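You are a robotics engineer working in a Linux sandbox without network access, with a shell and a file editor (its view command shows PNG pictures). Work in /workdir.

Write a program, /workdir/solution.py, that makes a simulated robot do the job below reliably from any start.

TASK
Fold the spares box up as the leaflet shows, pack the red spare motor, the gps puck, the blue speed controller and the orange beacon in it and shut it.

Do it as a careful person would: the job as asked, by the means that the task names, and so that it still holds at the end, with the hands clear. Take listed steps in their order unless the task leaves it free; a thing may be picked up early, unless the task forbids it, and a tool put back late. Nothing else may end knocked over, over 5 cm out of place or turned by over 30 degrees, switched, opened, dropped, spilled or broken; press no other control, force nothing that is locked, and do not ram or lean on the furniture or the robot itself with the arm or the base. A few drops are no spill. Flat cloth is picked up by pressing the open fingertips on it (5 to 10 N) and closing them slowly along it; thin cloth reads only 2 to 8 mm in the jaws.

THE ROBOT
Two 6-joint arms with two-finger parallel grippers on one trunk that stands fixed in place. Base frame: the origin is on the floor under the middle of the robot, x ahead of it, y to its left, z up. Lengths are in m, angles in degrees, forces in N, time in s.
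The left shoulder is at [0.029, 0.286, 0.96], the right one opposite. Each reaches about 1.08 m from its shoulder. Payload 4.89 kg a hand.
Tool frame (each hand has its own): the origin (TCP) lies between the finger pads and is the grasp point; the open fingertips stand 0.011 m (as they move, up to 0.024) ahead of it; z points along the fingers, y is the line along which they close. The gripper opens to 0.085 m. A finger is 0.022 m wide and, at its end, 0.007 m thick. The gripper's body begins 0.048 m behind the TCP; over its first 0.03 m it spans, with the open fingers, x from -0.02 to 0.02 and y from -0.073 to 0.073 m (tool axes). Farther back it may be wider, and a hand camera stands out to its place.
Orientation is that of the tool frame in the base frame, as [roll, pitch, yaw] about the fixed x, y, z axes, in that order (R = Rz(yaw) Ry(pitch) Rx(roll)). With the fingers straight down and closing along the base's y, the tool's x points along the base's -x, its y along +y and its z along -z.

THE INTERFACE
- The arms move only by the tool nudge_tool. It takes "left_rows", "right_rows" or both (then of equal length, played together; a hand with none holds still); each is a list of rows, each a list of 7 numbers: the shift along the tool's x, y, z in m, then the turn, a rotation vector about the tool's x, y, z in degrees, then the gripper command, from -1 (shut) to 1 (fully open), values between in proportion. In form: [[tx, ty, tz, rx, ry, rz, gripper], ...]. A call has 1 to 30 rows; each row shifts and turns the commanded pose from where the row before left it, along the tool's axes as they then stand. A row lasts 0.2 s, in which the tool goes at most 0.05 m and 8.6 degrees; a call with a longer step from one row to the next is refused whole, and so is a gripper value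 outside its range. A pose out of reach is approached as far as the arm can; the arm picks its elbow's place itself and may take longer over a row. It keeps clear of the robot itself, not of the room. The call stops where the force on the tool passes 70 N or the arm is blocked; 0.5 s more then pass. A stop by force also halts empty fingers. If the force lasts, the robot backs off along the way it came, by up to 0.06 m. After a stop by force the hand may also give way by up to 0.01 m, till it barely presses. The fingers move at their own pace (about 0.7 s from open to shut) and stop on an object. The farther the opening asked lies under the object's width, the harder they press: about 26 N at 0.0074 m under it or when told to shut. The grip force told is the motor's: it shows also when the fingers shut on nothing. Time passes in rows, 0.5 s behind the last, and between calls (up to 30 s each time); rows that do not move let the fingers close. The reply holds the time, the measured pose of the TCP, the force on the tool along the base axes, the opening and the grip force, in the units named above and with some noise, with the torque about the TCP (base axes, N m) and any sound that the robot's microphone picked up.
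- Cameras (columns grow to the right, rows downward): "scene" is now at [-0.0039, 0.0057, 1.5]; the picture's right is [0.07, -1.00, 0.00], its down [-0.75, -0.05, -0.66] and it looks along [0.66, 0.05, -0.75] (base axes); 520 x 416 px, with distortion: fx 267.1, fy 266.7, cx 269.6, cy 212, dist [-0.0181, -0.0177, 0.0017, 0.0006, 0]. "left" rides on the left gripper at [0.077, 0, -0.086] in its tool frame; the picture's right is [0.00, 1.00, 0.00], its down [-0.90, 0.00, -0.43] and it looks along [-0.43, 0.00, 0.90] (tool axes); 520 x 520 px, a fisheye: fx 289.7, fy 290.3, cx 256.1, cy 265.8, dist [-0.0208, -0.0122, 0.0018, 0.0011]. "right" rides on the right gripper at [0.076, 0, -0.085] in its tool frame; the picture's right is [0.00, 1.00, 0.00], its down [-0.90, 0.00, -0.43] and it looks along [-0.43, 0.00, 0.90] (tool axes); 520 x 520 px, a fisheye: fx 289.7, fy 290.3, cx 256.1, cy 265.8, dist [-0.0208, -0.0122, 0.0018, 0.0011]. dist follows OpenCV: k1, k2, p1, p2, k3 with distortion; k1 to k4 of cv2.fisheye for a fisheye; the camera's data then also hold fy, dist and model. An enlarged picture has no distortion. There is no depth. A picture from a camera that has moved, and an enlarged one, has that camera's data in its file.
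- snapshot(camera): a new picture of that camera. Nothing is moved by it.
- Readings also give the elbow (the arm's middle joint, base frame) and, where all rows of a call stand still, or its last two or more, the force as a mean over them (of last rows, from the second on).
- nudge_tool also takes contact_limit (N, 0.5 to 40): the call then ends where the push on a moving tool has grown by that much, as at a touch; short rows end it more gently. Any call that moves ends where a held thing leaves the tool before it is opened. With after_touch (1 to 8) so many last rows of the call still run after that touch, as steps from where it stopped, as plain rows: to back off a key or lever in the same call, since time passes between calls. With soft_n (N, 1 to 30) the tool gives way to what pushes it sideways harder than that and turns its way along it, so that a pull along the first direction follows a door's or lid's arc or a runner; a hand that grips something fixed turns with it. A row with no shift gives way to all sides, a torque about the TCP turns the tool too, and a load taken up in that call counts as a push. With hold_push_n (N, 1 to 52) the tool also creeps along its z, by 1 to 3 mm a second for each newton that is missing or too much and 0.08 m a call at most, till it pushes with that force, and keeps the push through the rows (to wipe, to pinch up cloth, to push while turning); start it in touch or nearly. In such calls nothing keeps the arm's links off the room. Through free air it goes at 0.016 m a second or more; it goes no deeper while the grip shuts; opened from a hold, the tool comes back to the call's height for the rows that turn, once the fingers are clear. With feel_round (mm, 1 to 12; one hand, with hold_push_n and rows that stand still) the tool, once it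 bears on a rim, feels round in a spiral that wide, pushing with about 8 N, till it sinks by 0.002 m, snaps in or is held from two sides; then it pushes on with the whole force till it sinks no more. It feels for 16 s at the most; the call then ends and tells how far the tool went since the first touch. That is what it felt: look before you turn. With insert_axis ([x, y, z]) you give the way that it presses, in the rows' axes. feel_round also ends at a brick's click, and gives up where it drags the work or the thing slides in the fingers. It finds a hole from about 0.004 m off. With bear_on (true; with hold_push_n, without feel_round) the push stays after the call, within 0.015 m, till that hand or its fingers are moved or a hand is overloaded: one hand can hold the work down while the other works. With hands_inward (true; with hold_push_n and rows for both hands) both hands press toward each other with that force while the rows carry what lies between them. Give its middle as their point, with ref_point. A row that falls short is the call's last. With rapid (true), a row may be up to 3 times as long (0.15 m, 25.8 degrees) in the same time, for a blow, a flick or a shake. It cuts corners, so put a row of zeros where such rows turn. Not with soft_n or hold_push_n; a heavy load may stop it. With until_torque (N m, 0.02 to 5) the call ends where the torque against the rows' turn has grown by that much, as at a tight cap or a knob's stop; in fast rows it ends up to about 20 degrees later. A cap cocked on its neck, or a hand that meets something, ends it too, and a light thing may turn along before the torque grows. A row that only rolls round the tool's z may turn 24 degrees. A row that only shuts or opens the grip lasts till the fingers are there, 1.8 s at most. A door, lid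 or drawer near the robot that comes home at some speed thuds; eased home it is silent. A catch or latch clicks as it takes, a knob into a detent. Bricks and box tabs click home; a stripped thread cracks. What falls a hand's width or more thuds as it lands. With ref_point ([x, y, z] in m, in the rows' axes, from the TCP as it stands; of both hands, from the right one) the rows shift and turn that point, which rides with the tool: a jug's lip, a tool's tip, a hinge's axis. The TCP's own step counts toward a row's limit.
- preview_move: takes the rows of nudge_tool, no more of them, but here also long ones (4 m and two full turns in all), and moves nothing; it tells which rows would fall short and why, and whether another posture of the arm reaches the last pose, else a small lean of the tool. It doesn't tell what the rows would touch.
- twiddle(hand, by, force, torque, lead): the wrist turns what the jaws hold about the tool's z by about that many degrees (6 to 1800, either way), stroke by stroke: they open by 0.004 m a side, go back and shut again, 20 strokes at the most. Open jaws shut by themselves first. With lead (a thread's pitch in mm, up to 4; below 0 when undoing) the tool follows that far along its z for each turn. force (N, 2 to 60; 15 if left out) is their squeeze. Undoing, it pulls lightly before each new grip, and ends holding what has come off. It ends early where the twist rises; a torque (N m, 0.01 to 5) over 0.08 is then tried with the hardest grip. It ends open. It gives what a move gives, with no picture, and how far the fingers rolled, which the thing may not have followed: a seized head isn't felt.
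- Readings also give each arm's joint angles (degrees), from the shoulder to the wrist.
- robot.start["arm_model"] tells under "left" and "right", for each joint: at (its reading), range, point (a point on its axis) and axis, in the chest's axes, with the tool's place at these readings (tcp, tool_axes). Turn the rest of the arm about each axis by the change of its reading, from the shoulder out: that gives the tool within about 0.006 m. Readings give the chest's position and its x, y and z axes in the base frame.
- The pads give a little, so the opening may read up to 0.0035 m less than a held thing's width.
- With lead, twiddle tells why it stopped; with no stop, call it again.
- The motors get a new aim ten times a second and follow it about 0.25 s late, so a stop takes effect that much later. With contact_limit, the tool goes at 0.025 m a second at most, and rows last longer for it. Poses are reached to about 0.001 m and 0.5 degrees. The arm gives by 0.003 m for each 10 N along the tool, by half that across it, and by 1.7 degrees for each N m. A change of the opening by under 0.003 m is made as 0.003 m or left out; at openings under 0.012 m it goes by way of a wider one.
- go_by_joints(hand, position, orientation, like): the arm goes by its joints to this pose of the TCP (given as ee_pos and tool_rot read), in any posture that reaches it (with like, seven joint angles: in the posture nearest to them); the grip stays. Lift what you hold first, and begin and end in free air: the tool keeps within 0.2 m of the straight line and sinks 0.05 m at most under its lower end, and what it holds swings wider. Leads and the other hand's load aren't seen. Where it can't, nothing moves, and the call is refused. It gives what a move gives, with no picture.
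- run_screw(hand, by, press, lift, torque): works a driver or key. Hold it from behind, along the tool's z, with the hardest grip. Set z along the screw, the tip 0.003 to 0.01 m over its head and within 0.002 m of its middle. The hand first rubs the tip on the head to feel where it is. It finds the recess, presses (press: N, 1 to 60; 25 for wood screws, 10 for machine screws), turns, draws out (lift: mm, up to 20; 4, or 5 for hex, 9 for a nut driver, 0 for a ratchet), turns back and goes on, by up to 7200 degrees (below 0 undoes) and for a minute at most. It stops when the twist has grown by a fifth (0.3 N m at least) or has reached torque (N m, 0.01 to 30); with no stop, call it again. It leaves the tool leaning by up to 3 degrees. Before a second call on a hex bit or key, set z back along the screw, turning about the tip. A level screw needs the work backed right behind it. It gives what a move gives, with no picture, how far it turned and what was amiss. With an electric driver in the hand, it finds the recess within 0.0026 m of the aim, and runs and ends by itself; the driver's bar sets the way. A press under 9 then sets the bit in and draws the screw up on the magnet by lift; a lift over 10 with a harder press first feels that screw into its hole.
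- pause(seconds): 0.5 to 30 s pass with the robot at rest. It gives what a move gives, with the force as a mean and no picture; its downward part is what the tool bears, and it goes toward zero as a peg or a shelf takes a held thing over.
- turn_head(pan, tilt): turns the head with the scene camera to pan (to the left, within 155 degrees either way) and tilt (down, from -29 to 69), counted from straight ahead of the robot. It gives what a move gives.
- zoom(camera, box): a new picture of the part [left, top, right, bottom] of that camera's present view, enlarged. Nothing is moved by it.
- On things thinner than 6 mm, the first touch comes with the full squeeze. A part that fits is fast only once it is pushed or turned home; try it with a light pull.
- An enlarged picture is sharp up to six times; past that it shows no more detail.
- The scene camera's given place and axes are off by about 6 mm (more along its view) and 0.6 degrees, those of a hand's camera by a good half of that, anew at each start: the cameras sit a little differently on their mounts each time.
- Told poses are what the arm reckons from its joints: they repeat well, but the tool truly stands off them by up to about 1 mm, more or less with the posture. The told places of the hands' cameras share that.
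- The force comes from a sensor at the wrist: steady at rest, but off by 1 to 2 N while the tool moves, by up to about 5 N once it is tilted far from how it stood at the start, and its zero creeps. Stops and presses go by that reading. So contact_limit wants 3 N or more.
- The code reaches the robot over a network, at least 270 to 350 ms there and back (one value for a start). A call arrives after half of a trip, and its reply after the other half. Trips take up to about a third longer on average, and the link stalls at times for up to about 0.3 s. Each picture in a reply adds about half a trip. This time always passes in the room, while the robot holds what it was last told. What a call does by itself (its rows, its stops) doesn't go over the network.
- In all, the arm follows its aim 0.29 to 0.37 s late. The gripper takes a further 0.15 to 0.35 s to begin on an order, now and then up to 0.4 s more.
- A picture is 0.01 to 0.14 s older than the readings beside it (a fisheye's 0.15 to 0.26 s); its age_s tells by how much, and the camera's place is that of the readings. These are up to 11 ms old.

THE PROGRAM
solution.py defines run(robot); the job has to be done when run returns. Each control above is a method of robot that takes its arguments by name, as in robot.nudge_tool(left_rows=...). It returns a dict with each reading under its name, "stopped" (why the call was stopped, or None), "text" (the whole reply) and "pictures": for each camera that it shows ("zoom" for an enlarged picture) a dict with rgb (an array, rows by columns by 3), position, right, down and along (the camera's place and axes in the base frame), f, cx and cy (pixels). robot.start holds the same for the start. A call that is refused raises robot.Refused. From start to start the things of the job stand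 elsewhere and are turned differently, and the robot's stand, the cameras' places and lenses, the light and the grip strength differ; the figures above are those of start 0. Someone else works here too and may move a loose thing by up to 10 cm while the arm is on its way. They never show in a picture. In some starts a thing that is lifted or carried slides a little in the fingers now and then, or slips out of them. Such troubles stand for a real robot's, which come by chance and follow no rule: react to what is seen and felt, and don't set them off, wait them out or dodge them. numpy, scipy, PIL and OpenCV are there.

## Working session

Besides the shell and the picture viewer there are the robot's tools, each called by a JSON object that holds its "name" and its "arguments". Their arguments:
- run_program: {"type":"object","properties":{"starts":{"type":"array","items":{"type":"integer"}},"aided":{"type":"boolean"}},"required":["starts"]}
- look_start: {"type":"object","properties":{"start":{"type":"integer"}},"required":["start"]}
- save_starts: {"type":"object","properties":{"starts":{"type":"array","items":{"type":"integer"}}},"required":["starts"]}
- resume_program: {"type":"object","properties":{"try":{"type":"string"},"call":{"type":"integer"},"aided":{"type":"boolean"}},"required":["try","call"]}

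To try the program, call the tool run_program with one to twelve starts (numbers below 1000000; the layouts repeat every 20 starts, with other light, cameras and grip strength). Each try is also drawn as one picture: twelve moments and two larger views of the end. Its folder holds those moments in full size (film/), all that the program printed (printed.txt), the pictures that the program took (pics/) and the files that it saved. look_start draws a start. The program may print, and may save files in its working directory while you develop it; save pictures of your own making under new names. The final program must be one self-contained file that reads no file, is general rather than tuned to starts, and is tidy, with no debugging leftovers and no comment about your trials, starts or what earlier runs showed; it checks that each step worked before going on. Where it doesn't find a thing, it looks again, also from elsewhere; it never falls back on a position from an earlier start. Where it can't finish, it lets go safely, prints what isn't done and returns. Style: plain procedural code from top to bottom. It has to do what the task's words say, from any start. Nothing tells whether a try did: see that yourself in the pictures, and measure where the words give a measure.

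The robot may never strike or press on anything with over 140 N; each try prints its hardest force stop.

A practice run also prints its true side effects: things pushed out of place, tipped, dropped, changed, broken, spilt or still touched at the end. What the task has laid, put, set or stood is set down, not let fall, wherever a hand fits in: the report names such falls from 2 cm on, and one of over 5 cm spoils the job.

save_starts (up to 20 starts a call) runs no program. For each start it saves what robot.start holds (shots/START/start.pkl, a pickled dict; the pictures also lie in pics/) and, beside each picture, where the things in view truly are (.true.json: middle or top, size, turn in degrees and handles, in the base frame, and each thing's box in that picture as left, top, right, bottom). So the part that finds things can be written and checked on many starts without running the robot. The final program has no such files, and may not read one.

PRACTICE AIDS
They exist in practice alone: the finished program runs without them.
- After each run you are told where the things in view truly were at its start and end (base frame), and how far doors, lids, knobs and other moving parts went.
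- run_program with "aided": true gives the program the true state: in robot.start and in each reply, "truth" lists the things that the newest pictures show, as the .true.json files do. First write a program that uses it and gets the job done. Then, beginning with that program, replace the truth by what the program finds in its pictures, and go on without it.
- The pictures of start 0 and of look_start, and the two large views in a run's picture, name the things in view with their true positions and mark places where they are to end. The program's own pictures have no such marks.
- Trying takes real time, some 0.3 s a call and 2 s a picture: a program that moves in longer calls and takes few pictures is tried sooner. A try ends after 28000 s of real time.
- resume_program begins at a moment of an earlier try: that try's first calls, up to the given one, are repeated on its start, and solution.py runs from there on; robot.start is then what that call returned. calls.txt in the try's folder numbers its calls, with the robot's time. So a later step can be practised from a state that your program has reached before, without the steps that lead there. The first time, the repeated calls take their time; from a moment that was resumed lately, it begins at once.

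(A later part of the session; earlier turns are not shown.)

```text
truly, at the start (base frame, m): spares box middle [0.491, -0.018, 0.741], turned -43.0 degrees; red spare motor middle [0.483, -0.307, 0.751], turned -82.0 degrees; spares box inside top [0.492, -0.017, 0.743], turned -43.0 degrees; gps puck middle [0.632, -0.209, 0.749], turned 79.0 degrees; blue speed controller middle [0.404, 0.239, 0.748], turned 14.0 degrees; orange beacon middle [0.576, 0.293, 0.749], turned 73.0 degrees; spares box left lid wing middle [0.55, 0.201, 0.741], turned to 0.0 degrees (shut 90.0, open 0.0); spares box right front ear middle [0.507, -0.172, 0.741], turned to -0.0 degrees (shut 90.0, open 0.0); spares box right side middle [0.576, -0.097, 0.741], turned to 0.0 degrees (shut 90.0, open 0.0); spares box lid middle [0.625, 0.127, 0.741], turned to 0.0 degrees (shut 90.0, open 0.0); spares box lid flap middle [0.687, 0.194, 0.741], turned to 0.0 degrees (shut 90.0, open 0.0); spares box left back ear middle [0.474, 0.135, 0.741], turned to 0.0 degrees (shut 90.0, open 0.0); spares box right back ear middle [0.645, -0.023, 0.741], turned to 0.0 degrees (shut 90.0, open 0.0); spares box back wall middle [0.56, 0.056, 0.741], turned to -0.0 degrees (shut 90.0, open 0.0); box leaflet middle [0.844, -0.089, 0.873], turned -97.0 degrees; spares box front wall middle [0.422, -0.092, 0.741], turned to -0.0 degrees (shut 90.0, open 0.0)
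truly, at the end (base frame, m): spares box middle [0.509, -0.023, 0.741], turned 0.0 degrees; orange push-on propeller middle [0.507, 0.675, 0.761], turned 0.0 degrees; spares box wall top middle [0.509, -0.097, 0.791], turned to 86.4 degrees (shut 90.0, open 0.0); green push-on propeller middle [0.557, 0.675, 0.761], turned 0.0 degrees; spares box front wall middle [0.509, -0.1, 0.766], turned to 89.4 degrees (shut 90.0, open 0.0); spares box inner wall middle [0.509, -0.093, 0.767], turned to 92.8 degrees (shut 90.0, open 0.0); spares box lid flap middle [0.509, -0.088, 0.769], turned to 86.6 degrees (shut 90.0, open 0.0); green push-on propeller middle [0.607, 0.675, 0.761], turned 0.0 degrees; orange push-on propeller middle [0.657, 0.675, 0.761], turned 0.0 degrees; spares box left back ear middle [0.445, 0.051, 0.766], turned to 89.4 degrees (shut 90.0, open 0.0); spares box back wall middle [0.509, 0.055, 0.766], turned to 87.5 degrees (shut 90.0, open 0.0); propeller board middle [0.647, 0.675, 0.754], turned -90.0 degrees; spares box lid middle [0.509, -0.016, 0.79], turned to 93.1 degrees (shut 90.0, open 0.0); spares box left side middle [0.417, -0.023, 0.766], turned to 89.3 degrees (shut 90.0, open 0.0); spares box left lid wing middle [0.425, -0.019, 0.771], turned to 100.4 degrees (shut 90.0, open 0.0)
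truly, parts that move: spares box left lid wing turns from 90 (shut) to 0 (open) degrees: 0 at the start, 0 to 169.8 on the way, 100.4 at the end; spares box right front ear turns from 90 (shut) to 0 (open) degrees: -0 at the start, -26.3 to 148.8 on the way, 89.6 at the end; spares box right side turns from 90 (shut) to 0 (open) degrees: 0 at the start, 0 to 145.6 on the way, 89 at the end; spares box lid turns from 90 (shut) to 0 (open) degrees: 0 at the start, -0.1 to 93.1 on the way, 93.1 at the end; spares box lid flap turns from 90 (shut) to 0 (open) degrees: 0 at the start, 0 to 98.7 on the way, 86.6 at the end; spares box left back ear turns from 90 (shut) to 0 (open) degrees: 0 at the start, -25.4 to 152.1 on the way, 89.4 at the end; spares box right back ear turns from 90 (shut) to 0 (open) degrees: 0 at the start, -26.3 to 148.6 on the way, 89.4 at the end; spares box back wall turns from 90 (shut) to 0 (open) degrees: -0 at the start, -0.6 to 90.5 on the way, 87.5 at the end
While packing: the gps puck is not where it was seen.

start 310: the program ran to its end; ended at 593 s after 276 calls; force stops 0; side effects: none; picture: runs/057_start310/film.png
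truly, at the start (base frame, m): spares box middle [0.6, 0.118, 0.741], turned -166.0 degrees; red spare motor middle [0.47, -0.177, 0.751], turned 29.0 degrees; spares box inside top [0.6, 0.117, 0.743], turned -166.0 degrees; gps puck middle [0.548, -0.283, 0.749], turned 141.0 degrees; blue speed controller middle [0.792, 0.065, 0.748], turned 31.0 degrees; orange beacon middle [0.722, 0.331, 0.749], turned -89.0 degrees; spares box inner wall middle [0.562, 0.27, 0.741], turned to 0.0 degrees (shut 90.0, open 0.0); spares box wall top middle [0.568, 0.244, 0.741], turned to -0.0 degrees (shut 90.0, open 0.0); spares box front wall middle [0.575, 0.216, 0.741], turned to -0.0 degrees (shut 90.0, open 0.0); spares box left front ear middle [0.687, 0.246, 0.741], turned to -0.0 degrees (shut 90.0, open 0.0); spares box lid flap middle [0.67, -0.162, 0.741], turned to 0.0 degrees (shut 90.0, open 0.0); spares box left side middle [0.712, 0.146, 0.741], turned to 0.0 degrees (shut 90.0, open 0.0); spares box right front ear middle [0.462, 0.189, 0.741], turned to -0.0 degrees (shut 90.0, open 0.0); spares box lid middle [0.647, -0.073, 0.741], turned to 0.0 degrees (shut 90.0, open 0.0); spares box right lid wing middle [0.546, -0.102, 0.741], turned to 0.0 degrees (shut 90.0, open 0.0); spares box right side middle [0.487, 0.09, 0.741], turned to 0.0 degrees (shut 90.0, open 0.0)
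truly, at the end (base frame, m): spares box middle [0.575, 0.095, 0.742], turned -180.0 degrees; red spare motor middle [0.45, -0.232, 0.751], turned 29.0 degrees; spares box inside top [0.575, 0.094, 0.743], turned -180.0 degrees; gps puck middle [0.548, -0.283, 0.749], turned 141.0 degrees; blue speed controller middle [0.724, -0.239, 0.748], turned 31.0 degrees; orange beacon middle [0.722, 0.331, 0.749], turned -89.0 degrees; spares box wall top middle [0.574, 0.202, 0.784], turned to 33.0 degrees (shut 90.0, open 0.0); spares box inner wall middle [0.575, 0.18, 0.796], turned to 72.2 degrees (shut 90.0, open 0.0); spares box right front ear middle [0.511, 0.169, 0.767], turned to 88.0 degrees (shut 90.0, open 0.0); spares box front wall middle [0.574, 0.187, 0.761], turned to 52.0 degrees (shut 90.0, open 0.0); spares box lid flap middle [0.576, -0.193, 0.742], turned to 0.1 degrees (shut 90.0, open 0.0); spares box left front ear middle [0.638, 0.17, 0.768], turned to 87.6 degrees (shut 90.0, open 0.0); spares box right side middle [0.482, 0.095, 0.766], turned to 87.2 degrees (shut 90.0, open 0.0); spares box right lid wing middle [0.47, -0.105, 0.742], turned to 0.1 degrees (shut 90.0, open 0.0); orange push-on propeller middle [0.607, 0.675, 0.761], turned 0.0 degrees; spares box lid middle [0.575, -0.102, 0.741], turned to 0.0 degrees (shut 90.0, open 0.0)
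truly, parts that move: spares box inner wall turns from 90 (shut) to 0 (open) degrees: 0 at the start, 0 to 121.5 on the way, 72.2 at the end; spares box wall top turns from 90 (shut) to 0 (open) degrees: -0 at the start, -0 to 58.8 on the way, 33 at the end; spares box front wall turns from 90 (shut) to 0 (open) degrees: -0 at the start, -0.2 to 91.3 on the way, 52 at the end; spares box left front ear turns from 90 (shut) to 0 (open) degrees: -0 at the start, -27.9 to 150.6 on the way, 87.6 at the end; spares box lid flap turns from 90 (shut) to 0 (open) degrees: 0 at the start, 0 to 0.1 on the way, 0.1 at the end; spares box left side turns from 90 (shut) to 0 (open) degrees: 0 at the start, 0 to 146.6 on the way, 87 at the end; spares box right front ear turns from 90 (shut) to 0 (open) degrees: -0 at the start, -27.9 to 150.2 on the way, 88 at the end; spares box lid turns from 90 (shut) to 0 (open) degrees: 0 at the start, -0.1 to 0.9 on the way, 0 at the end
It did not work to tuck the inner wall in.
It did not work to tuck the inner wall in.
It did not work to tuck the inner wall in.
It did not work to tuck the inner wall in.
Stopped: could not tuck the inner wall in. Not done: fold the tray, fold the lid, pack the spares, shut the box.

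start 311: the program ran to its end; ended at 820 s after 370 calls; force stops 0; side effects: none; picture: runs/057_start311/film.png
truly, at the start (base frame, m): spares box middle [0.499, 0.129, 0.741], turned 162.0 degrees; red spare motor middle [0.45, -0.218, 0.751], turned 9.0 degrees; spares box inside top [0.499, 0.127, 0.743], turned 162.0 degrees; gps puck middle [0.676, -0.16, 0.749], turned 94.0 degrees; blue speed controller middle [0.567, 0.379, 0.748], turned -26.0 degrees; orange beacon middle [0.707, 0.331, 0.749], turned -47.0 degrees; spares box left lid wing middle [0.536, -0.095, 0.741], turned to 0.0 degrees (shut 90.0, open 0.0); spares box lid flap middle [0.408, -0.145, 0.741], turned to 0.0 degrees (shut 90.0, open 0.0); spares box lid middle [0.437, -0.058, 0.741], turned to -0.0 degrees (shut 90.0, open 0.0); spares box left back ear middle [0.577, -0.003, 0.741], turned to 0.0 degrees (shut 90.0, open 0.0); gps mast middle [0.827, 0.667, 0.79], turned 90.0 degrees; spares box inner wall middle [0.549, 0.277, 0.741], turned to -0.0 degrees (shut 90.0, open 0.0); gold thumb nut middle [0.762, 0.665, 0.759], turned 90.0 degrees; spares box back wall middle [0.467, 0.033, 0.741], turned to -0.0 degrees (shut 90.0, open 0.0); spares box wall top middle [0.54, 0.251, 0.741], turned to -0.0 degrees (shut 90.0, open 0.0); spares box left front ear middle [0.642, 0.189, 0.741], turned to -0.0 degrees (shut 90.0, open 0.0)
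truly, at the end (base frame, m): spares box middle [0.522, 0.116, 0.741], turned -180.0 degrees; spares box wall top middle [0.522, 0.189, 0.791], turned to 87.8 degrees (shut 90.0, open 0.0); spares box front wall middle [0.522, 0.193, 0.766], turned to 89.4 degrees (shut 90.0, open 0.0); spares box inner wall middle [0.522, 0.185, 0.767], turned to 91.4 degrees (shut 90.0, open 0.0); spares box lid flap middle [0.522, 0.181, 0.769], turned to 86.6 degrees (shut 90.0, open 0.0); spares box lid middle [0.522, 0.109, 0.79], turned to 93.1 degrees (shut 90.0, open 0.0); spares box right lid wing middle [0.439, 0.112, 0.771], turned to 100.1 degrees (shut 90.0, open 0.0); spares box right side middle [0.431, 0.116, 0.766], turned to 89.3 degrees (shut 90.0, open 0.0); spares box left lid wing middle [0.606, 0.112, 0.771], turned to 99.5 degrees (shut 90.0, open 0.0); spares box left side middle [0.614, 0.116, 0.766], turned to 89.3 degrees (shut 90.0, open 0.0); orange push-on propeller middle [0.557, 0.725, 0.761], turned 0.0 degrees; spares box right back ear middle [0.458, 0.042, 0.766], turned to 89.4 degrees (shut 90.0, open 0.0); green push-on propeller middle [0.607, 0.725, 0.761], turned 0.0 degrees; spares box back wall middle [0.523, 0.038, 0.766], turned to 87.5 degrees (shut 90.0, open 0.0)
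truly, parts that move: spares box left lid wing turns from 90 (shut) to 0 (open) degrees: 0 at the start, 0 to 168.3 on the way, 99.5 at the end; spares box lid flap turns from 90 (shut) to 0 (open) degrees: 0 at the start, 0 to 98.3 on the way, 86.6 at the end; spares box lid turns from 90 (shut) to 0 (open) degrees: -0 at the start, -0.1 to 93.1 on the way, 93.1 at the end; spares box left back ear turns from 90 (shut) to 0 (open) degrees: 0 at the start, -22.8 to 149.6 on the way, 89.4 at the end; spares box inner wall turns from 90 (shut) to 0 (open) degrees: -0 at the start, -0 to 109 on the way, 91.4 at the end; spares box back wall turns from 90 (shut) to 0 (open) degrees: -0 at the start, -0.6 to 90.5 on the way, 87.5 at the end; spares box wall top turns from 90 (shut) to 0 (open) degrees: -0 at the start, -0 to 98.7 on the way, 87.8 at the end; spares box left front ear turns from 90 (shut) to 0 (open) degrees: -0 at the start, -22.8 to 150.4 on the way, 89.6 at the end
```

```bash
cd /workdir; ls runs/057_start310 runs/057_start310/pics | tr '\n' ' '; sed -n '130,200p' runs/057_start310/calls.txt | tr '\n' ';'
```

```text
runs/057_start310: calls.txt film film.png pics printed.txt solution.py  runs/057_start310/pics: 000_left.json 000_left.png 000_right.json 000_right.png 000_scene.json 000_scene.png 003_scene.json 003_scene.png 004_zoom.json 004_zoom.png 006_zoom.json 006_zoom.png 012_left.json 012_left.png 013_right.json 013_right.png 016_left.json 016_left.png 017_right.json 017_right.png 018_zoom.json 018_zoom.png 021_zoom.json 021_zoom.png 023_zoom.json 023_zoom.png 026_right.json 026_right.png 039_zoom.json 039_zoom.png 042_right.json 042_right.png 056_zoom.json 056_zoom.png 057_zoom.json 057_zoom.png 060_zoom.json 060_zoom.png 066_zoom.json 066_zoom.png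 067_zoom.json 067_zoom.png 069_zoom.json 069_zoom.png 075_zoom.json 075_zoom.png 077_zoom.json 077_zoom.png 079_left.json 079_left.png 080_right.json 080_right.png 083_left.json 083_left.png 084_right.json 084_right.png 085_zoom.json 085_zoom.png 088_zoom.json 088_zoom.png 105_zoom.json 105_zoom.png 107_left.json 107_left.png 108_right.json 108_right.png 110_zoom.json 110_zoom.png 126_zoom.json 126_zoom.png 127_left.json 127_left.png 128_right.json 128_right.png 131_zoom.json 131_zoom.png 147_zoom.json 147_zoom.png 148_left.json 148_left.png 149_right.json 149_right.png 152_zoom.json 152_zoom.png 169_zoom.json 169_zoom.png 170_left.json 170_left.png 171_right.json 171_right.png 173_zoom.json 173_zoom.png 194_zoom.json 194_zoom.png 195_left.json 195_left.png 196_right.json 196_right.png 198_zoom.json 198_zoom.png 221_zoom.json 221_zoom.png 222_left.json 222_left.png 223_right.json 223_right.png 225_zoom.json 225_zoom.png 227_zoom.json 227_zoom.png 228_zoom.json 228_zoom.png 230_zoom.json 230_zoom.png 253_zoom.json 253_zoom.png 254_left.json 254_left.png 255_right.json 255_right.png 257_zoom.json 257_zoom.png 259_zoom.json 259_zoom.png 260_zoom.json 260_zoom.png 262_zoom.json 262_zoom.png 285_zoom.json 285_zoom.png 286_left.json 286_left.png 287_right.json 287_right.png 289_zoom.json 289_zoom.png 291_zoom.json 291_zoom.png 292_zoom.json 292_zoom.png 295_zoom.json 295_zoom.png 317_zoom.json 317_zoom.png 318_left.json 318_left.png 319_right.json 319_right.png 130 292.9 s nudge_tool;131 295.6 s nudge_tool;132 300.4 s nudge_tool;133 305.2 s pause;134 307.2 s nudge_tool;135 313.0 s nudge_tool;136 313.3 s zoom;137 313.9 s snapshot;138 314.4 s snapshot;139 317.9 s nudge_tool;140 318.2 s zoom;141 320.0 s nudge_tool;142 322.4 s nudge_tool;143 324.2 s nudge_tool;144 326.0 s nudge_tool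;145 328.5 s nudge_tool;146 330.7 s nudge_tool;147 332.9 s nudge_tool;148 334.7 s nudge_tool;149 340.2 s nudge_tool;150 342.0 s nudge_tool;151 343.8 s nudge_tool;152 345.4 s nudge_tool;153 347.0 s nudge_tool;154 348.6 s nudge_tool;155 350.2 s nudge_tool;156 353.1 s pause;157 355.9 s nudge_tool;158 360.2 s nudge_tool;159 360.6 s zoom;160 361.2 s snapshot;161 361.8 s snapshot;162 366.4 s nudge_tool;163 366.8 s zoom;164 369.0 s nudge_tool;165 371.4 s nudge_tool;166 373.0 s nudge_tool;167 374.8 s nudge_tool;168 377.8 s nudge_tool;169 380.6 s nudge_tool;170 382.4 s nudge_tool;171 384.4 s nudge_tool;172 386.5 s nudge_tool;173 388.3 s nudge_tool;174 390.1 s nudge_tool;175 392.4 s nudge_tool;176 394.8 s nudge_tool;177 396.4 s nudge_tool;178 398.0 s nudge_tool;179 401.0 s nudge_tool;180 403.6 s nudge_tool;181 406.6 s nudge_tool;182 411.4 s nudge_tool;183 411.8 s zoom;184 412.3 s snapshot;185 412.9 s snapshot;186 417.2 s nudge_tool;187 417.5 s zoom;188 419.5 s nudge_tool;189 419.9 s zoom;190 420.6 s zoom;191 424.4 s nudge_tool;192 424.8 s zoom;193 427.0 s nudge_tool;194 429.2 s nudge_tool;195 430.8 s nudge_tool;196 432.6 s nudge_tool;197 435.7 s nudge_tool;198 438.5 s nudge_tool;199 440.3 s nudge_tool;200 442.3 s nudge_tool;
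```

View /workdir/runs/057_start310/film.png

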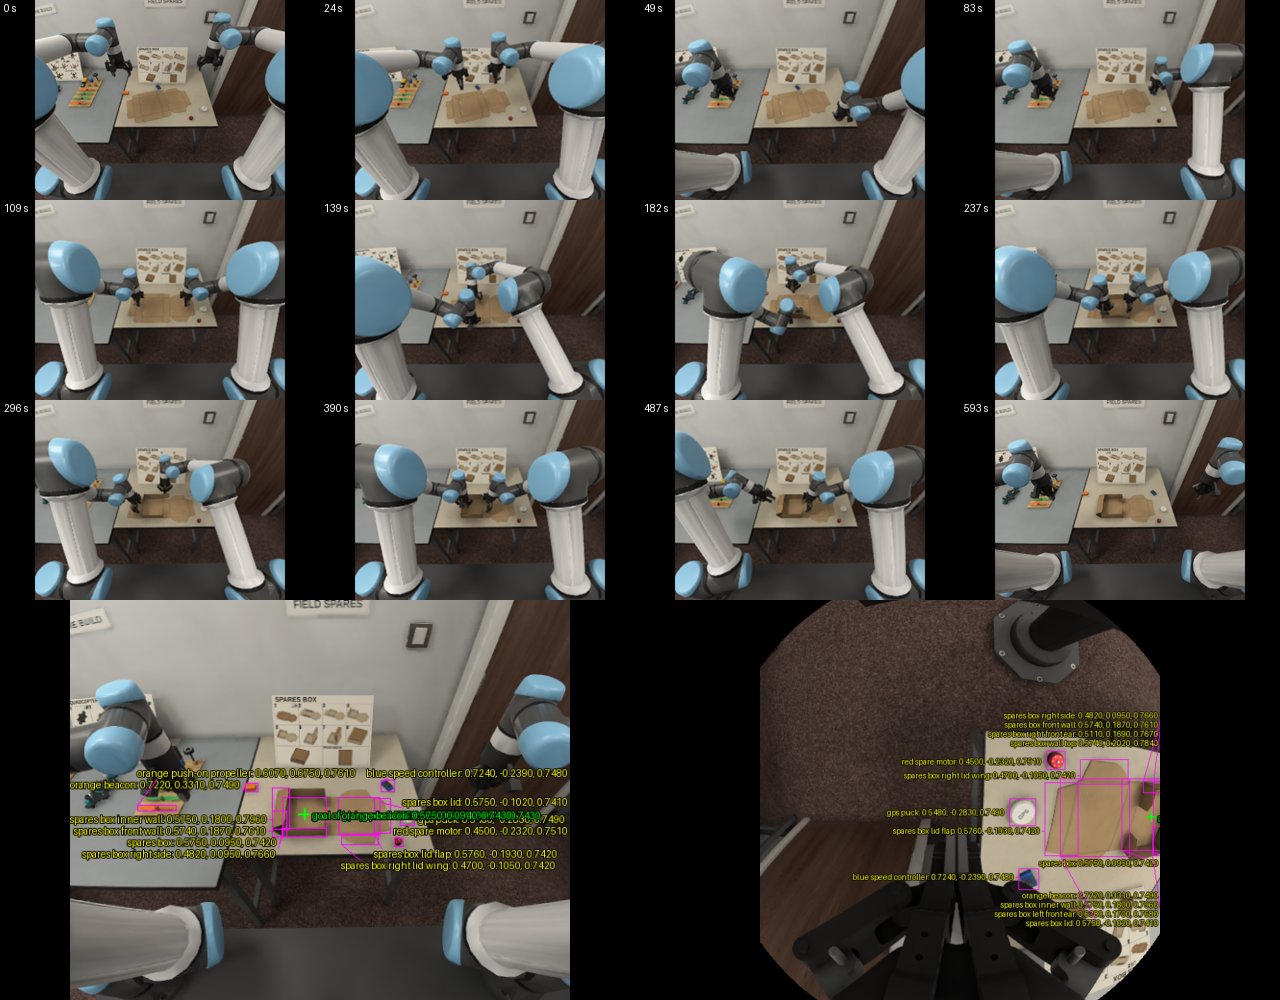

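```bash
cd /workdir; ls; ls runs | tail -20; cmp solution.py final.py && echo same; cat src/f_fold.py
```

```text
__pycache__
dev
final.py
pics
runs
shots
solution.py
src
start0
051_start200
051_start205
051_start207
052_start131
053_start206
054_start200
055_start200
056_start205
057_start300
057_start301
057_start302
057_start303
057_start304
057_start305
057_start306
057_start307
057_start308
057_start309
057_start310
057_start311
same
# ---------------------------------------------------------------- folding

SIDES = {1: '+', -1: '-'}
EARS = {-1: 'front ear', 1: 'back ear'}


def slant(angle):
    return np.array([0, *unit(angle)])


def hover(x, y, R, width):
    """The pose from which a holding hand comes down on the card at that point."""
    return at((x, y, 12), R, low_edge(R), width)


def meet_edge(hand, pose_at, length, direction, newtons):
    """Sets a fingertip on the table and against an edge; returns its height and its distance from the crease."""
    rest(hand)
    zero = force(hand)
    table = touch_down(hand, 13)
    move({hand: pose_at(0, length - 1, table)}, step=3, still=3)
    return table, length - 1 - push_until(hand, direction, newtons, zero)


def fold_flap(name, hand, azimuth, length, middle, camera, peak, holder, hold_pose, height):
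    """Lifts a panel by friction on its edge, bends it to the peak angle and holds it there to set."""
    outward = np.array([*unit(azimuth), 0])
    leading = (-11 * np.sign(np.cos(np.radians(azimuth - camera))), 0, 0)

    def pose_at(angle, r, z=1.5, off=0.0):
        c, s = unit(angle)
        return at(np.array([*middle, z + r * s - off * c]) + outward * (r * c + off * s), upright(camera), leading)

    approach({holder: hold_pose, hand: pose_at(0, length + 6, 8)}, height)
    hold_down(holder, 42)
    if BOX[name] < 8:
        table, r = meet_edge(hand, pose_at, length, -outward, 13)
    else:
        table, r = 3, length - 4
    lift = [pose_at(a, r, table) for a in (4, 9, 15, 22, 30, 38, 46)]
    over = [pose_at(a, length - 8, off=1.5) for a in np.linspace(70, peak, 10)]
    move({hand: lift + [pose_at(54, r - 1.5), pose_at(62, r - 2.5, off=1)] + over})
    call('pause', seconds=7)
    move({hand: [pose_at(a, length - 6, off=1.5) for a in np.linspace(peak, 45, 7)] + [pose_at(40, length + 15)]})
    BOX[name] = 0.56 * peak


def fold_side(sx):
    hand, holder = (ROLE['front'], ROLE['rear'])[::sx]
    azimuth, peak = 90 - 90 * sx, 152 if BOX['side' + SIDES[sx]] < 60 else 160
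    hold = hover(-40 * sx, 0, leaning(azimuth + 180, 30, 0), OPEN)
    fold_flap('side' + SIDES[sx], hand, azimuth, 48, (91.5 * sx, 0), 0, peak, holder, hold, 110)


def fold_ears(sy):
    """Sweeps the ears at one end of the standing sides inward, while the other hand holds the box."""
    hand, holder = (ROLE['rear'], ROLE['front'])[::sy]
    ears, peak = {sx: EARS[sy] + a for sx, a in SIDES.items()}, 155
    sides = [sx for sx in ears if BOX[ears[sx]] < 70] or list(ears)

    def pose_at(sx, angle):
        """The finger pushes low and then rises, or the side would tip in and the ear dig into the floor."""
        c, s = unit(angle)
        off = 1.5 + max(11 * abs(c) + 6.5 * abs(s), 7.5 * abs(c) + 13 * abs(s))
        height, tilt = np.interp(angle, (35, 120), (9, 24)), np.interp(angle, (70, 120), (9, 0))
        point = sx * (91.5 - 38 * s + off * c), sy * (73.2 + 38 * c + off * s), height
        return at(point, leaning(90 - 90 * sx, tilt, 0))

    hold = hover(0, -115 * sy, leaning(-90 * sy, 15, -90 * sy), OPEN)
    approach({holder: hold, hand: raised(pose_at(sides[0], -40), 110)}, 110)
    hold_down(holder, 35)
    for sx in sides:
        travel({hand: pose_at(sx, -40)}, 100)
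        move({hand: [pose_at(sx, a) for a in np.linspace(-25, peak, 19)]}, step=12)
        call('pause', seconds=4)
        move({hand: [pose_at(sx, a) for a in np.linspace(peak, 120, 3)] + [raised(pose_at(sx, 70), 52)]}, step=20)
        BOX[ears[sx]] = 88.0


def fold_front():
    """Raises the front wall and rolls the inner wall over the ears; let go, both spring halfway back."""
    hand, holder = ROLE['front'], ROLE['rear']

    def pose_at(angle, r, z, tilt=0):
        return at(np.array([0, -76.6, z]) + r * slant(180 - angle), leaning(-90, tilt, -90), (-11, 0, 0))

    approach({holder: hover(0, 28, leaning(90, 25, 90), OPEN), hand: pose_at(0, 110, 8)}, 110)
    hold_down(holder, 40)
    table, r = meet_edge(hand, pose_at, 102, np.array([0, 1, 0]), 12) if BOX['front'] < 8 else (3, 92)
    arc = [(a, r, 0) for a in (2, 4, 7, 10, 14, 18, 23, 28)]
    arc += [(34, r, -4), (40, r, -8), (45, r - 1, -12), (50, r - 3, -15), (56, r - 7, -15), (62, r - 11, -10),
            (67, 87, -9), (72, 87, -8), (78, 87, -6), (84, 87, -5), (90, 87, -2), (96, 87, 0), (101, 86, 0),
            (107, 85, 0)]
    move({hand: [pose_at(a, r, table, tilt) for a, r, tilt in arc]})
    for y, z in ((-40, 73), (-31, 60), (-27, 50), (-25, 40), (-24, 30), (-26, 24)):
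        move({hand: at((0, y, z), upright(-90), (-11, 0, 0))}, step=6, still=1)
    call('pause', seconds=2)
    move({hand: at((0, -26, 90), upright(-90), (-11, 0, 0))}, step=8)
    BOX.update(front=52.0, top=56.0, inner=19.0, **{'side' + a: 87.0 for a in '+-'})


def tuck_inner_wall():
    """Takes the half-folded wall between the fingers, stands it up and squeezes the inner wall down."""
    hand, holder, start = ROLE['front'], ROLE['rear'], min(BOX['front'], 85)

    def pose_at(angle, r, tilt, width=36, off=0):
        """The outer finger backs the wall while the other one bears on the inner wall."""
        point = np.array([0, -76.6, 1.5]) + r * slant(180 - angle) + (1.5 + off) * slant(270 - angle)
        return at(point, leaning(-90, tilt, 0), (0, width / 2, 0), width)

    approach({holder: hover(0, 115, leaning(90, 15, 90), OPEN), hand: pose_at(start, 100, 95 - start, off=6)}, 150)
    hold_down(holder, 30)
    move({hand: [pose_at(start, r, 95 - start, off=6) for r in (75, 42)]}, step=8, still=1)
    move({hand: [pose_at(a, 42, tilt) for a, tilt in np.linspace((start, 95 - start), (89, 20), 8)]}, still=1)
    for r, tilt in ((36, 12), (28, 4), (20, 0), (12, 0), (4.5, 0)):
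        move({hand: pose_at(89.5, r, tilt)}, step=3, angle=3, still=1)
    try:
        for width in (31, 26, 21, 16):
            move({hand: pose_at(89.5, 4.5, 0, width)}, still=2)
        # The card gives slowly; where the squeeze alone falls short, the arm draws the inner wall along.
        for pull in (0, 0, 2, 4):
            move({hand: at((0, -73.2 - pull, 6.5), upright(0))}, still=9)
            if opening(hand) < 11:
                break
    finally:
        move({hand: shifted(hand, (0, 0, 0), 44)}, still=4)
    move({hand: shifted(hand, (0, 0, 75))}, step=15)
    BOX.update(front=90.0, top=88.0, inner=91.0)
    BOX.update({name + a: 90.0 for name in ('side', 'front ear') for a in '+-'})


def tabs_are_home():
    return LINK['heard'].count('click') >= 2


def press_tabs():
    """Presses on the double wall, in its middle and then over each tab, till both tabs have clicked."""
    hand = ROLE['front']
    for x in (0, 50, -50):
        approach({hand: at((x, -73, 62), upright(-90))}, 110)
        touch_down(hand, 16)
        move({hand: shifted(hand, (0, 0, -9))}, step=2, still=2)
        if tabs_are_home():
            return


def fold_back():
    """Holds the back wall on the table and swings the tray up about its crease."""
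    hand, holder = ROLE['front'], ROLE['rear']

    def pose_at(angle, r):
        c, s = unit(angle)
        return at((0, 76.6 - r * c + 6.5 * s, 1.5 + r * s + 6.5 * c), leaning(-90, 10 - angle / 9, -90), (-11, 0, 0))

    approach({holder: hover(0, 108, leaning(90, 40, 90), SHUT), hand: pose_at(0, 165)}, 110)
    hold_down(holder, 30)
    rest(hand)
    zero = force(hand)
    move({hand: pose_at(0, 154)}, step=3, still=3)
    r = 154 - push_until(hand, np.array([0, 1, 0]), 11, zero)
    move({hand: [pose_at(a, r) for a in (2, 5, 9, 14, 20, 26, 32, 38, 44, 50, 56, 62, 68, 74, 79, 84, 88)]})
    call('pause', seconds=5)
    move({hand: [pose_at(a, r) for a in (82, 75, 68, 60, 54)]}, still=2)
    move({hand: [pose_at(54, r + 10), pose_at(54, r + 40)]}, still=2)
    BOX['floor'] = 39.0


def fold_wing(sx):
    hand, holder = (ROLE['front'], ROLE['rear'])[::sx]
    x, tilt = (-33, 35) if sx > 0 else (65, 30)
    azimuth = 90 - 90 * sx
    hold = hover(x, 205, leaning(azimuth + 180, tilt, 0), 55)
    fold_flap('wing' + SIDES[sx], hand, azimuth, 40, (87 * sx, 211), 0, 172, holder, hold, 190)


def fold_lid_flap():
    """The flap is bent only a little past square, since its spring is what keeps the lid shut."""
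    hold = hover(0, 140, leaning(-90, 10, -90), 55)
    fold_flap('flap', ROLE['rear'], 90, 39.3, (0, 268.7), 90, 100, ROLE['front'], hold, 190)


def lower_tray():
    """Lifts the lid by its flap, which lets the tilted tray down onto the table."""
    hand, bend = ROLE['rear'], BOX['flap'] + 2

    def pose_at(angle, out, width):
        point = np.array([0, 76.6, 1.5]) + 192.1 * slant(angle) + out * slant(angle + bend)
        return at(point, leaning(90, 90 - angle - bend, 0), width=width)

    approach({hand: pose_at(0, 50, 28), ROLE['front']: at((0, -200, 200), upright(-90))}, 190)
    move({hand: pose_at(0, 17, 28)}, step=20)
    try:
        move({hand: pose_at(0, 17, SHUT)}, still=5)
        move({hand: [pose_at(a, 17, SHUT) for a in (4, 8, 12, 16, 20, 25, 30, 35, 40, 44, 48)]})
    finally:
        move({hand: shifted(hand, (0, 0, 0), 28)}, still=4)
    move({hand: pose_at(48, 70, 28)}, step=20)
    BOX.update(back=BOX['floor'] + 2, floor=0.0)


def shut_lid():
    """One hand raises the lid while the other steadies the box; that one then tucks the flap in."""
    front, rear = ROLE['front'], ROLE['rear']
    width, hinge = 46, np.array([0, 80.5, 50.3])

    def behind_lid(back, lid, r, tilt):
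        off = 1.5 + 11 * abs(np.sin(np.radians(tilt + back + lid)))
        point = np.array([0, 76.6, 1.5]) + 49 * slant(back) + r * slant(back + lid) + off * slant(back + lid - 90)
        return at(point, leaning(90, tilt, 90))

    def astride(gape, bend, gap_over_lid=0):
        """One finger on the flap and the other over the lid."""
        c, s = unit(bend)
        tilt = np.degrees(np.arcsin((23 * s - 1.5 * c + 1.5 + gap_over_lid) / width)) - gape
        point = hinge + 143 * slant(180 - gape) + 23 * slant(180 - gape + bend) + 1.5 * slant(90 - gape + bend)
        return at(point, leaning(-90, tilt, 0), (0, width / 2, 0), width)

    def on_lid(gape, tilt, from_edge=24):
        point = hinge + (143 - from_edge) * slant(180 - gape) + 1.5 * slant(90 - gape)
        return at(point, leaning(-90, tilt, 0), (0, -width / 2, 0), width)

    def behind_wall(y, z):
        return at((0, y, z), leaning(90, 10, 90), (-11, 0, 0))

    approach({front: at((0, -77.5, 62), leaning(-90, 40, -90), (-4, 0, 0)),
              rear: at((0, 290, 70), leaning(90, 45, 90))}, 270)
    touch_down(front, 18)
    move({front: shifted(front, (0, 0, -2.5))}, step=3, still=1)
    # The hand leans well back from the lid, whose edge would otherwise catch in the fingers' links.
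    rise = [(25, 0, 118, 45), (35, 0, 118, 45), (45, 0, 118, 45), (55, 0, 117, 45), (65, 0, 110, 42), (75, 0, 99, 35),
            (85, 0, 87, 28), (88, 3, 83, 25), (89, 9, 80, 22), (90, 16, 77, 20), (90, 24, 75, 22), (90, 32, 73, 24),
            (90, 40, 72, 26), (90, 46, 72, 30), (90, 52, 72, 34), (90, 57, 72, 38), (90, 62, 72, 40), (90, 66, 72, 40)]
    move({rear: [behind_lid(*stage) for stage in rise]}, step=25, still=1)
    move({front: [shifted(front, by) for by in ((0, -12, 8), (0, -50, 25), (0, -60, 80))]})
    move({front: swing(front, AIM[front], on_lid(42, 0, 5))}, step=49, angle=8.5)
    move({front: [on_lid(29, -3, 20), astride(25, 42), astride(22, 42)]}, step=8, still=2)
    backing = [behind_wall(y, z) for y, z in ((96, 90), (94, 40), (87, 40), (81.5, 40))]
    move({rear: [shifted(rear, (0, 12, 16))] + backing}, step=20, still=2)
    bends = ((50, 0), (58, 0), (66, 1), (74, 2), (82, 3), (90, 3), (98, 3))
    move({front: [astride(22, bend, over) for bend, over in bends]}, angle=5)
    for bend in (106, 113, 120):
        move({front: astride(22, bend, 3)}, step=8, angle=5, still=2)
        zero = force(front)
        move({front: [astride(gape, bend, over) for gape, over in ((20, 3), (18, 3), (16, 3), (14, 2), (12, 0))]},
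             still=2)
        if (force(front) - zero)[2] < 6:
            break
    move({front: [on_lid(12, 19, 38), on_lid(12, 20, 30), on_lid(11, 18)]}, angle=5, still=2)
    move({front: [on_lid(8, 12), on_lid(5, 8), on_lid(2, 5), on_lid(0, 5), on_lid(-0.7, 5)]}, angle=5)
    call('pause', seconds=8)
    blocked = (measured(front)[0] - AIM[front][0])[2] > 6
    move({front: [shifted(front, (0, 0, z)) for z in (3, 6, 10, 20, 40)]})
    move({rear: [shifted(rear, (0, y, 0)) for y in (3, 6, 10, 20, 40)]})
    BOX.update(back=88.0, lid=92.0, flap=88.0)
    if blocked:
        raise Trouble('the lid did not go all the way down')
```

```bash
cd /workdir; cat src/g_main.py; cat dev/wrap.py; cat dev/b.sh; cat dev/s.py; cat dev/t23.py
```

```text
# ---------------------------------------------------------------- packing

SLOTS = {'red spare motor': (38, 35), 'gps puck': (-28, 30),
         'blue speed controller': (38, -24), 'orange beacon': (-28, -28)}


def is_packed(spare):
    """Whether the spare lies on the box's floor, clear of where the lid's wings and flap come down."""
    x, y = local(BOX, surface(spare, 'corners')[0][:, 0]).T
    return np.abs(x).max() < 78 and y.min() > -59 and y.max() < 70


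def free_slot(spare, camera, width):
    """The spare's own place in the box, or else the nearest one that has room for it and the fingers."""
    depth = max(spare['size']) if width < np.mean(spare['size']) else min(spare['size'])
    grid = plan_grid((0, 3), (58 - width / 2, 58 - depth / 2), 2, 0).reshape(-1, 3)
    spots = (origin(BOX) + grid @ axes(BOX).T)[:, :2]
    room = np.minimum(room_for_gripper(spots, camera, width + 12, 3, zones_but(spare)),
                      gap(spots, zones_but(spare)) - radius(spare))
    return spots[np.argmax(20 * np.minimum(room, 2) - np.linalg.norm(grid[:, :2] - SLOTS[spare['name']], axis=1))]


def round_the_lid(spare):
    """The corners of a way to the tray that leads past the lid, where it can on the side away from the table's edge."""
    x, y = local(BOX, origin(spare))
    side, lane = 1 if x > 0 and y < 265 else -1, 130
    corners = [(side * lane, max(y - max(side * x - lane, 0), 45), 0), (side * lane, 45, 0)] if y > 90 else []
    return [(origin(BOX) + axes(BOX) @ corner)[:2] for corner in corners]


def pack(spare):
    hand, zones = hand_for(origin(spare))[0], OPEN_BOX + zones_but(spare)
    camera, width = pick_up(spare, hand, zones, 230)
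    over_box = BOX['yaw'] + 90
    over_box += 180 * (abs(wrap(over_box - (90 if hand == 'left' else -90))) > 90)
    carry(spare, hand, width, (camera, over_box), round_the_lid(spare) + [free_slot(spare, over_box, width)], zones)


def look_into_box():
    """Finds every spare, in the box or on the table."""
    from_front = survey(['back'])[1]
    outside = []
    for spare in SPARES:
        spare['z'] = BOX['z'] + BOX['height']
        if not find_spare(spare, [from_front], origin(BOX), (90, 75)):
            spare['z'] = BOX['z']
            outside.append(spare)
    if outside:
        find_spares(outside)


# ---------------------------------------------------------------- the job

def insist(what, limits, action, *arguments):
    """Does a step, again if need be, till the named panels are seen to stand between their limits."""
    for attempt in range(4):
        try:
            if attempt and BOX['back'] < 8:
                make_room()
            action(*arguments)
        except Trouble as trouble:
            print(f'While trying to {what}: {trouble}.')
        try:
            survey(list(limits))
            if all(low <= BOX[name] <= high for name, (low, high) in limits.items()):
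                return
        except Trouble as trouble:
            print(f'While checking: {trouble}.')
        print(f'It did not work to {what}.')
    raise Trouble(f'could not {what}')


def get_ready():
    for _ in range(4):
        try:
            find_box()
            feel_table()
            calibrate()
            make_room()
            calibrate()
            return
        except Trouble as trouble:
            print(f'While laying the box ready: {trouble}.')
    raise Trouble('could not lay the box ready')


def fold_tray():
    for sx, a in SIDES.items():
        limits = {'side' + a: (76, 100), 'front ear' + a: (-30, 30), 'back ear' + a: (-30, 30)}
        insist('fold a side up', limits, fold_side, sx)
    for sy, ear in EARS.items():
        limits = {'side+': (60, 100), 'side-': (60, 100), ear + '+': (70, 120), ear + '-': (70, 120)}
        insist(f'turn the {ear}s in', limits, fold_ears, sy)
    insist('fold the front wall', {'front': (40, 100), 'top': (25, 100)}, fold_front)
    for _ in range(3):
        insist('tuck the inner wall in', {'front': (80, 100)}, tuck_inner_wall)
        insist('press the tabs home', {'front': (80, 100)}, press_tabs)
        if tabs_are_home():
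            return
    print('The front wall stands, but its tabs were not heard to click home.')


def fold_lid():
    tilted = {'floor': (25, 60)}
    insist('crease the back wall', tilted, fold_back)
    for sx in (-1, 1):
        insist('fold a wing up', {**tilted, 'wing' + SIDES[sx]: (91, 130)}, fold_wing, sx)
    insist("fold the lid's flap", {**tilted, 'flap': (42, 72)}, fold_lid_flap)
    insist('set the tray down', {'floor': (-4, 4), 'back': (25, 60)}, lower_tray)


def pack_spares():
    """Packs what lies outside; a spare that slipped from the fingers into the box is set down there anew."""
    for attempt in range(20):
        try:
            look_into_box()
            waiting = [spare for spare in SPARES if not is_packed(spare) or spare.get('astray') and attempt < 12]
            if not waiting:
                return
            pack(waiting[0])
        except Trouble as trouble:
            print(f'While packing: {trouble}.')
        set_down()
    raise Trouble('could not pack all spares')


def shut_box():
    insist('shut the lid', {'back': (82, 98), 'lid': (88, 100)}, shut_lid)


def run(robot):
    LINK.update(robot=robot, reply=robot.start)
    AIM.update({hand: (*measured(hand), min(opening(hand), OPEN)) for hand in HANDS})
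    stages = [('lay the box ready', get_ready), ('fold the tray', fold_tray), ('fold the lid', fold_lid),
              ('pack the spares', pack_spares), ('shut the box', shut_box)]
    try:
        while stages:
            stages[0][1]()
            stages.pop(0)
    except Trouble as trouble:
        print(f'Stopped: {trouble}. Not done: {", ".join(name for name, _ in stages)}.')
    try:
        set_down()
        stand_aside()
    except Trouble as trouble:
        print(f'While drawing back: {trouble}.')


# ======== development only ========
import sys as _sys, pickle as _pickle, traceback as _tb, os as _os, copy as _copy
_LOG=open('log.txt','a'); _N=[0]; _TRUTH={}
def _log(s): _LOG.write('[%d %.0f] %s\n'%(_N[0],LINK['reply']['t'],s)); _LOG.flush()
_print=print
def print(*a): _print('[%d]'%_N[0],str(a[0])[:150]); _log('PRINT '+str(a[0]))
def _who(k=2):
    f=_sys._getframe(k); out=[]
    while f and len(out)<2:
        if not f.f_code.co_name.startswith(('_','<')): out.append('%s:%d'%(f.f_code.co_name,f.f_lineno))
        f=f.f_back
    return '<'.join(out)
_call=call
def _save():
    try: _pickle.dump(dict(BOX={k:v for k,v in BOX.items() if k!='panels'},SPARES=[{k:v for k,v in s.items() if k!='panels'} for s in SPARES],TABLE=TABLE,MOUNTS=MOUNTS,ROLE=ROLE,AIM=AIM,truth=_TRUTH.get('now'),who=_who(3)),open('st_%03d.pkl'%_N[0],'wb'))
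    except Exception as e: _log('save %r'%e)
def call(control,**a):
    _N[0]+=1
    r=_call(control,**a)
    if control in ('zoom','snapshot'):
        T=r.get('truth') or []
        if isinstance(T,dict): T=T.get('things',[])
        if _TRUTH.get('n')!=_N[0]-1: _TRUTH['now']={}
        _TRUTH['n']=_N[0]; _TRUTH['now'].update({t['name'].replace('spares box ',''):t for t in T}); _save()
    for l in r['text'].splitlines():
        if l.startswith('heard'): _log(l+' in '+_who())
    return r
_f=lambda v:','.join('%.1f'%x for x in v)
_move=move
def move(ways,*a,**k):
    res='?'
    try:
        res=_move(ways,*a,**k); return res
    except Trouble as e:
        res='TROUBLE '+str(e)[:200]+' '+' '.join(l for l in LINK['reply']['text'].splitlines() if 'out of reach' in l)[:250]; raise
    finally:
        if 'x' in BOX:
            s=_who()
            for h in HANDS:
                p,R=measured(h); tip=(p+R[:,2]*finger_length(AIM[h][2])-origin(BOX))@axes(BOX)
                if h in ways: s+=' |%s %s e %s F %s w%.0f'%(h[0],_f(tip),_f((p-AIM[h][0])@axes(BOX)),_f(force(h)),opening(h))
                elif np.linalg.norm(force(h))>4: s+=' |%s F %s'%(h[0],_f(force(h)))
            _log(s+(' '+str(res) if res else ''))
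def _names():
    near,far=('right','left') if BOX['flip']>0 else ('left','right')
    M={'front':'front wall','top':'wall top','inner':'inner wall','back':'back wall','lid':'lid','flap':'lid flap'}
    for a,w in (('+',near),('-',far)): M.update({'side'+a:w+' side','wing'+a:w+' lid wing','front ear'+a:w+' front ear','back ear'+a:w+' back ear'})
    return M
def _compare(tag):
    T=_TRUTH.get('now') or {}; s='%s at %.0f,%.0f,%.1f z%.1f'%(tag,BOX['x'],BOX['y'],wrap(BOX['yaw']),BOX['z']); M=_names(); P=frames(BOX); D=[]; Q=[]
    tilt=T.get('spares box',{}).get('tilt',0)
    for n,t in M.items():
        tr=T.get(t,{}).get('now')
        if tr is not None and n=='back': tr-=tilt
        if BOX[n] or (tr and abs(tr)>2): s+=' %s %.0f/%s'%(n.replace(' ear','E'),BOX[n],'?' if tr is None else '%.0f'%tr)
        if t in T and n in ('front','back','side+','side-','lid','flap'):
            part=BOX['panels'][n]; R,p=P[part['parent']]; q=R@part['crease']+p; D.append((q-1000*np.array(T[t]['pivot']))@axes(BOX)); Q.append((q-origin(BOX))@axes(BOX))
    if BOX['floor'] or tilt: s+=' tilt %.0f/%d'%(BOX['floor'],tilt)
    if D: s+=' ERR %s max %.1f'%(_f(np.mean(D,0)[:2]),np.abs(np.array(D)[:,:2]).max())
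    _log(s)
def _after(name,fn):
    g=globals()[name]
    def _w(*a,**k):
        r=g(*a,**k); fn(r,*a,**k); return r
    globals()[name]=_w
_after('survey',lambda r,names,*a:_compare('SURVEY %s q0'%(names,)))
_after('calibrate',lambda r:(_compare('CALIB'),_log(' '.join('%s %s'%(n,_f(m)) for n,m in MOUNTS.items()))))
_after('locate',lambda r,p:_compare('locate') if len(p)==1 else None)
_after('find_table',lambda r,p:_log('TABLE %s'%TABLE))
_after('work_place',lambda r:_log('GOAL %.0f %.0f %s'%(r['x'],r['y'],[s['colour'] for s in in_the_way(r)])))
def _sp(r,s,p,*a):
    t=(_TRUTH.get('now') or {}).get(s['name'])
    _log('SPARE %s %s %s'%(s['colour'],p[0]['camera']+str(len(p)),r)+(' at %.0f,%.0f'%(s['x'],s['y']) if r else '')+(' err %s'%_f([s['x']-1000*t['centre'][0],s['y']-1000*t['centre'][1],wrap(s['yaw']-t['yaw'],180)*(s['size'][0]!=s['size'][1])]) if t and r else '')+(' true %s tilt %s'%(t['centre'],t.get('tilt')) if t else ''))
_after('find_spare',_sp)
_run=run
def run(robot):
    try: _run(robot)
    except Exception: _log(_tb.format_exc()); _print(_tb.format_exc()[-200:])
    _print('end t',LINK['reply']['t'])
cd /workdir; cat src/[a-g]_*.py > final.py; cat final.py dev/wrap.py $1 > solution.py; python3 -m py_compile solution.py; python3 -m pyflakes final.py 2>/dev/null; date; wc -l final.py
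#!/usr/bin/env python3
"""short digest of a run's log: surveyed angles (estimate/truth), prints, troubles, large forces"""
import sys,re
for d in sys.argv[1:]:
    d=d if '/' in d else '/workdir/runs/'+d
    out=[]
    for l in open(d+'/log.txt'):
        n=l.split()[0][1:]
        if 'SURVEY' in l:
            names=eval(re.search(r'SURVEY (\[.*?\])',l).group(1)); s=''
            for x in names:
                x={'floor':'tilt'}.get(x,x.replace(' ear','E')); m=re.search(' '+re.escape(x)+r' (\S+)',l[l.index(' q'):]); s+=' %s %s'%(x,m.group(1) if m else '0')
            m=re.search(r'max (\S+)',l); out.append('%s:%s %s%s'%(n,s,re.search(r' (q\S+)',l).group(1),' e'+m.group(1) if m else ''))
        elif 'PRINT' in l: out.append(n+': '+l[l.index('PRINT')+6:].strip()[:110])
        elif 'heard' in l: out.append(n+': '+l[l.index('heard'):].split(' in ')[0])
        elif 'Error' in l: out.append(l.strip())
        elif 'CALIB' in l: out.append(n+': CAL '+l[l.index('at'):].strip())
    print('==',d.split('/')[-1],' | '.join(out))
import glob,re,sys
for d in sorted(glob.glob(sys.argv[1] if len(sys.argv)>1 else 'runs/0[45]*')):
    try: L=open(d+'/log.txt').read().splitlines()
    except: continue
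    i=0
    while i<len(L):
        if 'tuck_inner_wall' in L[i] and '|' in L[i]:
            j=i
            while j<len(L) and 'travel' not in L[j]: j+=1
            blk=[l for l in L[i:j] if 'tuck_inner' in l and '|' in l]; clicks=sum(l.count('click') for l in L[i:j])
            prev=[l for l in L[:i] if 'ERR' in l]; nxt=[l for l in L[j:] if 'SURVEY' in l][:1]
            rows=[re.search(r'\|(\w) (\S+) e (\S+) F (\S+) w(\d+)',l) for l in blk]
            if len(rows)>=12 and d>='runs/043':
                z=re.search(r' z(\S+)',prev[-1]).group(1) if prev else '?'; e=re.search(r'ERR (\S+)',prev[-1]).group(1) if prev else '?'
                r=re.search(r'front (\S+) top (\S+) inner (\S+)',nxt[0]).groups() if nxt else ''
                print(d[5:].ljust(13),rows[0].group(1),z,e.ljust(9),'w',' '.join(m.group(5) for m in rows[6:12]),'| z',' '.join(m.group(2).split(',')[2] for m in rows[7:12:2]),'| Fy',' '.join('%.0f'%float(m.group(4).split(',')[1]) for m in rows[6:12]),'|',' '.join(x.split('/')[1] for x in r))
            i=j
        else: i+=1
```

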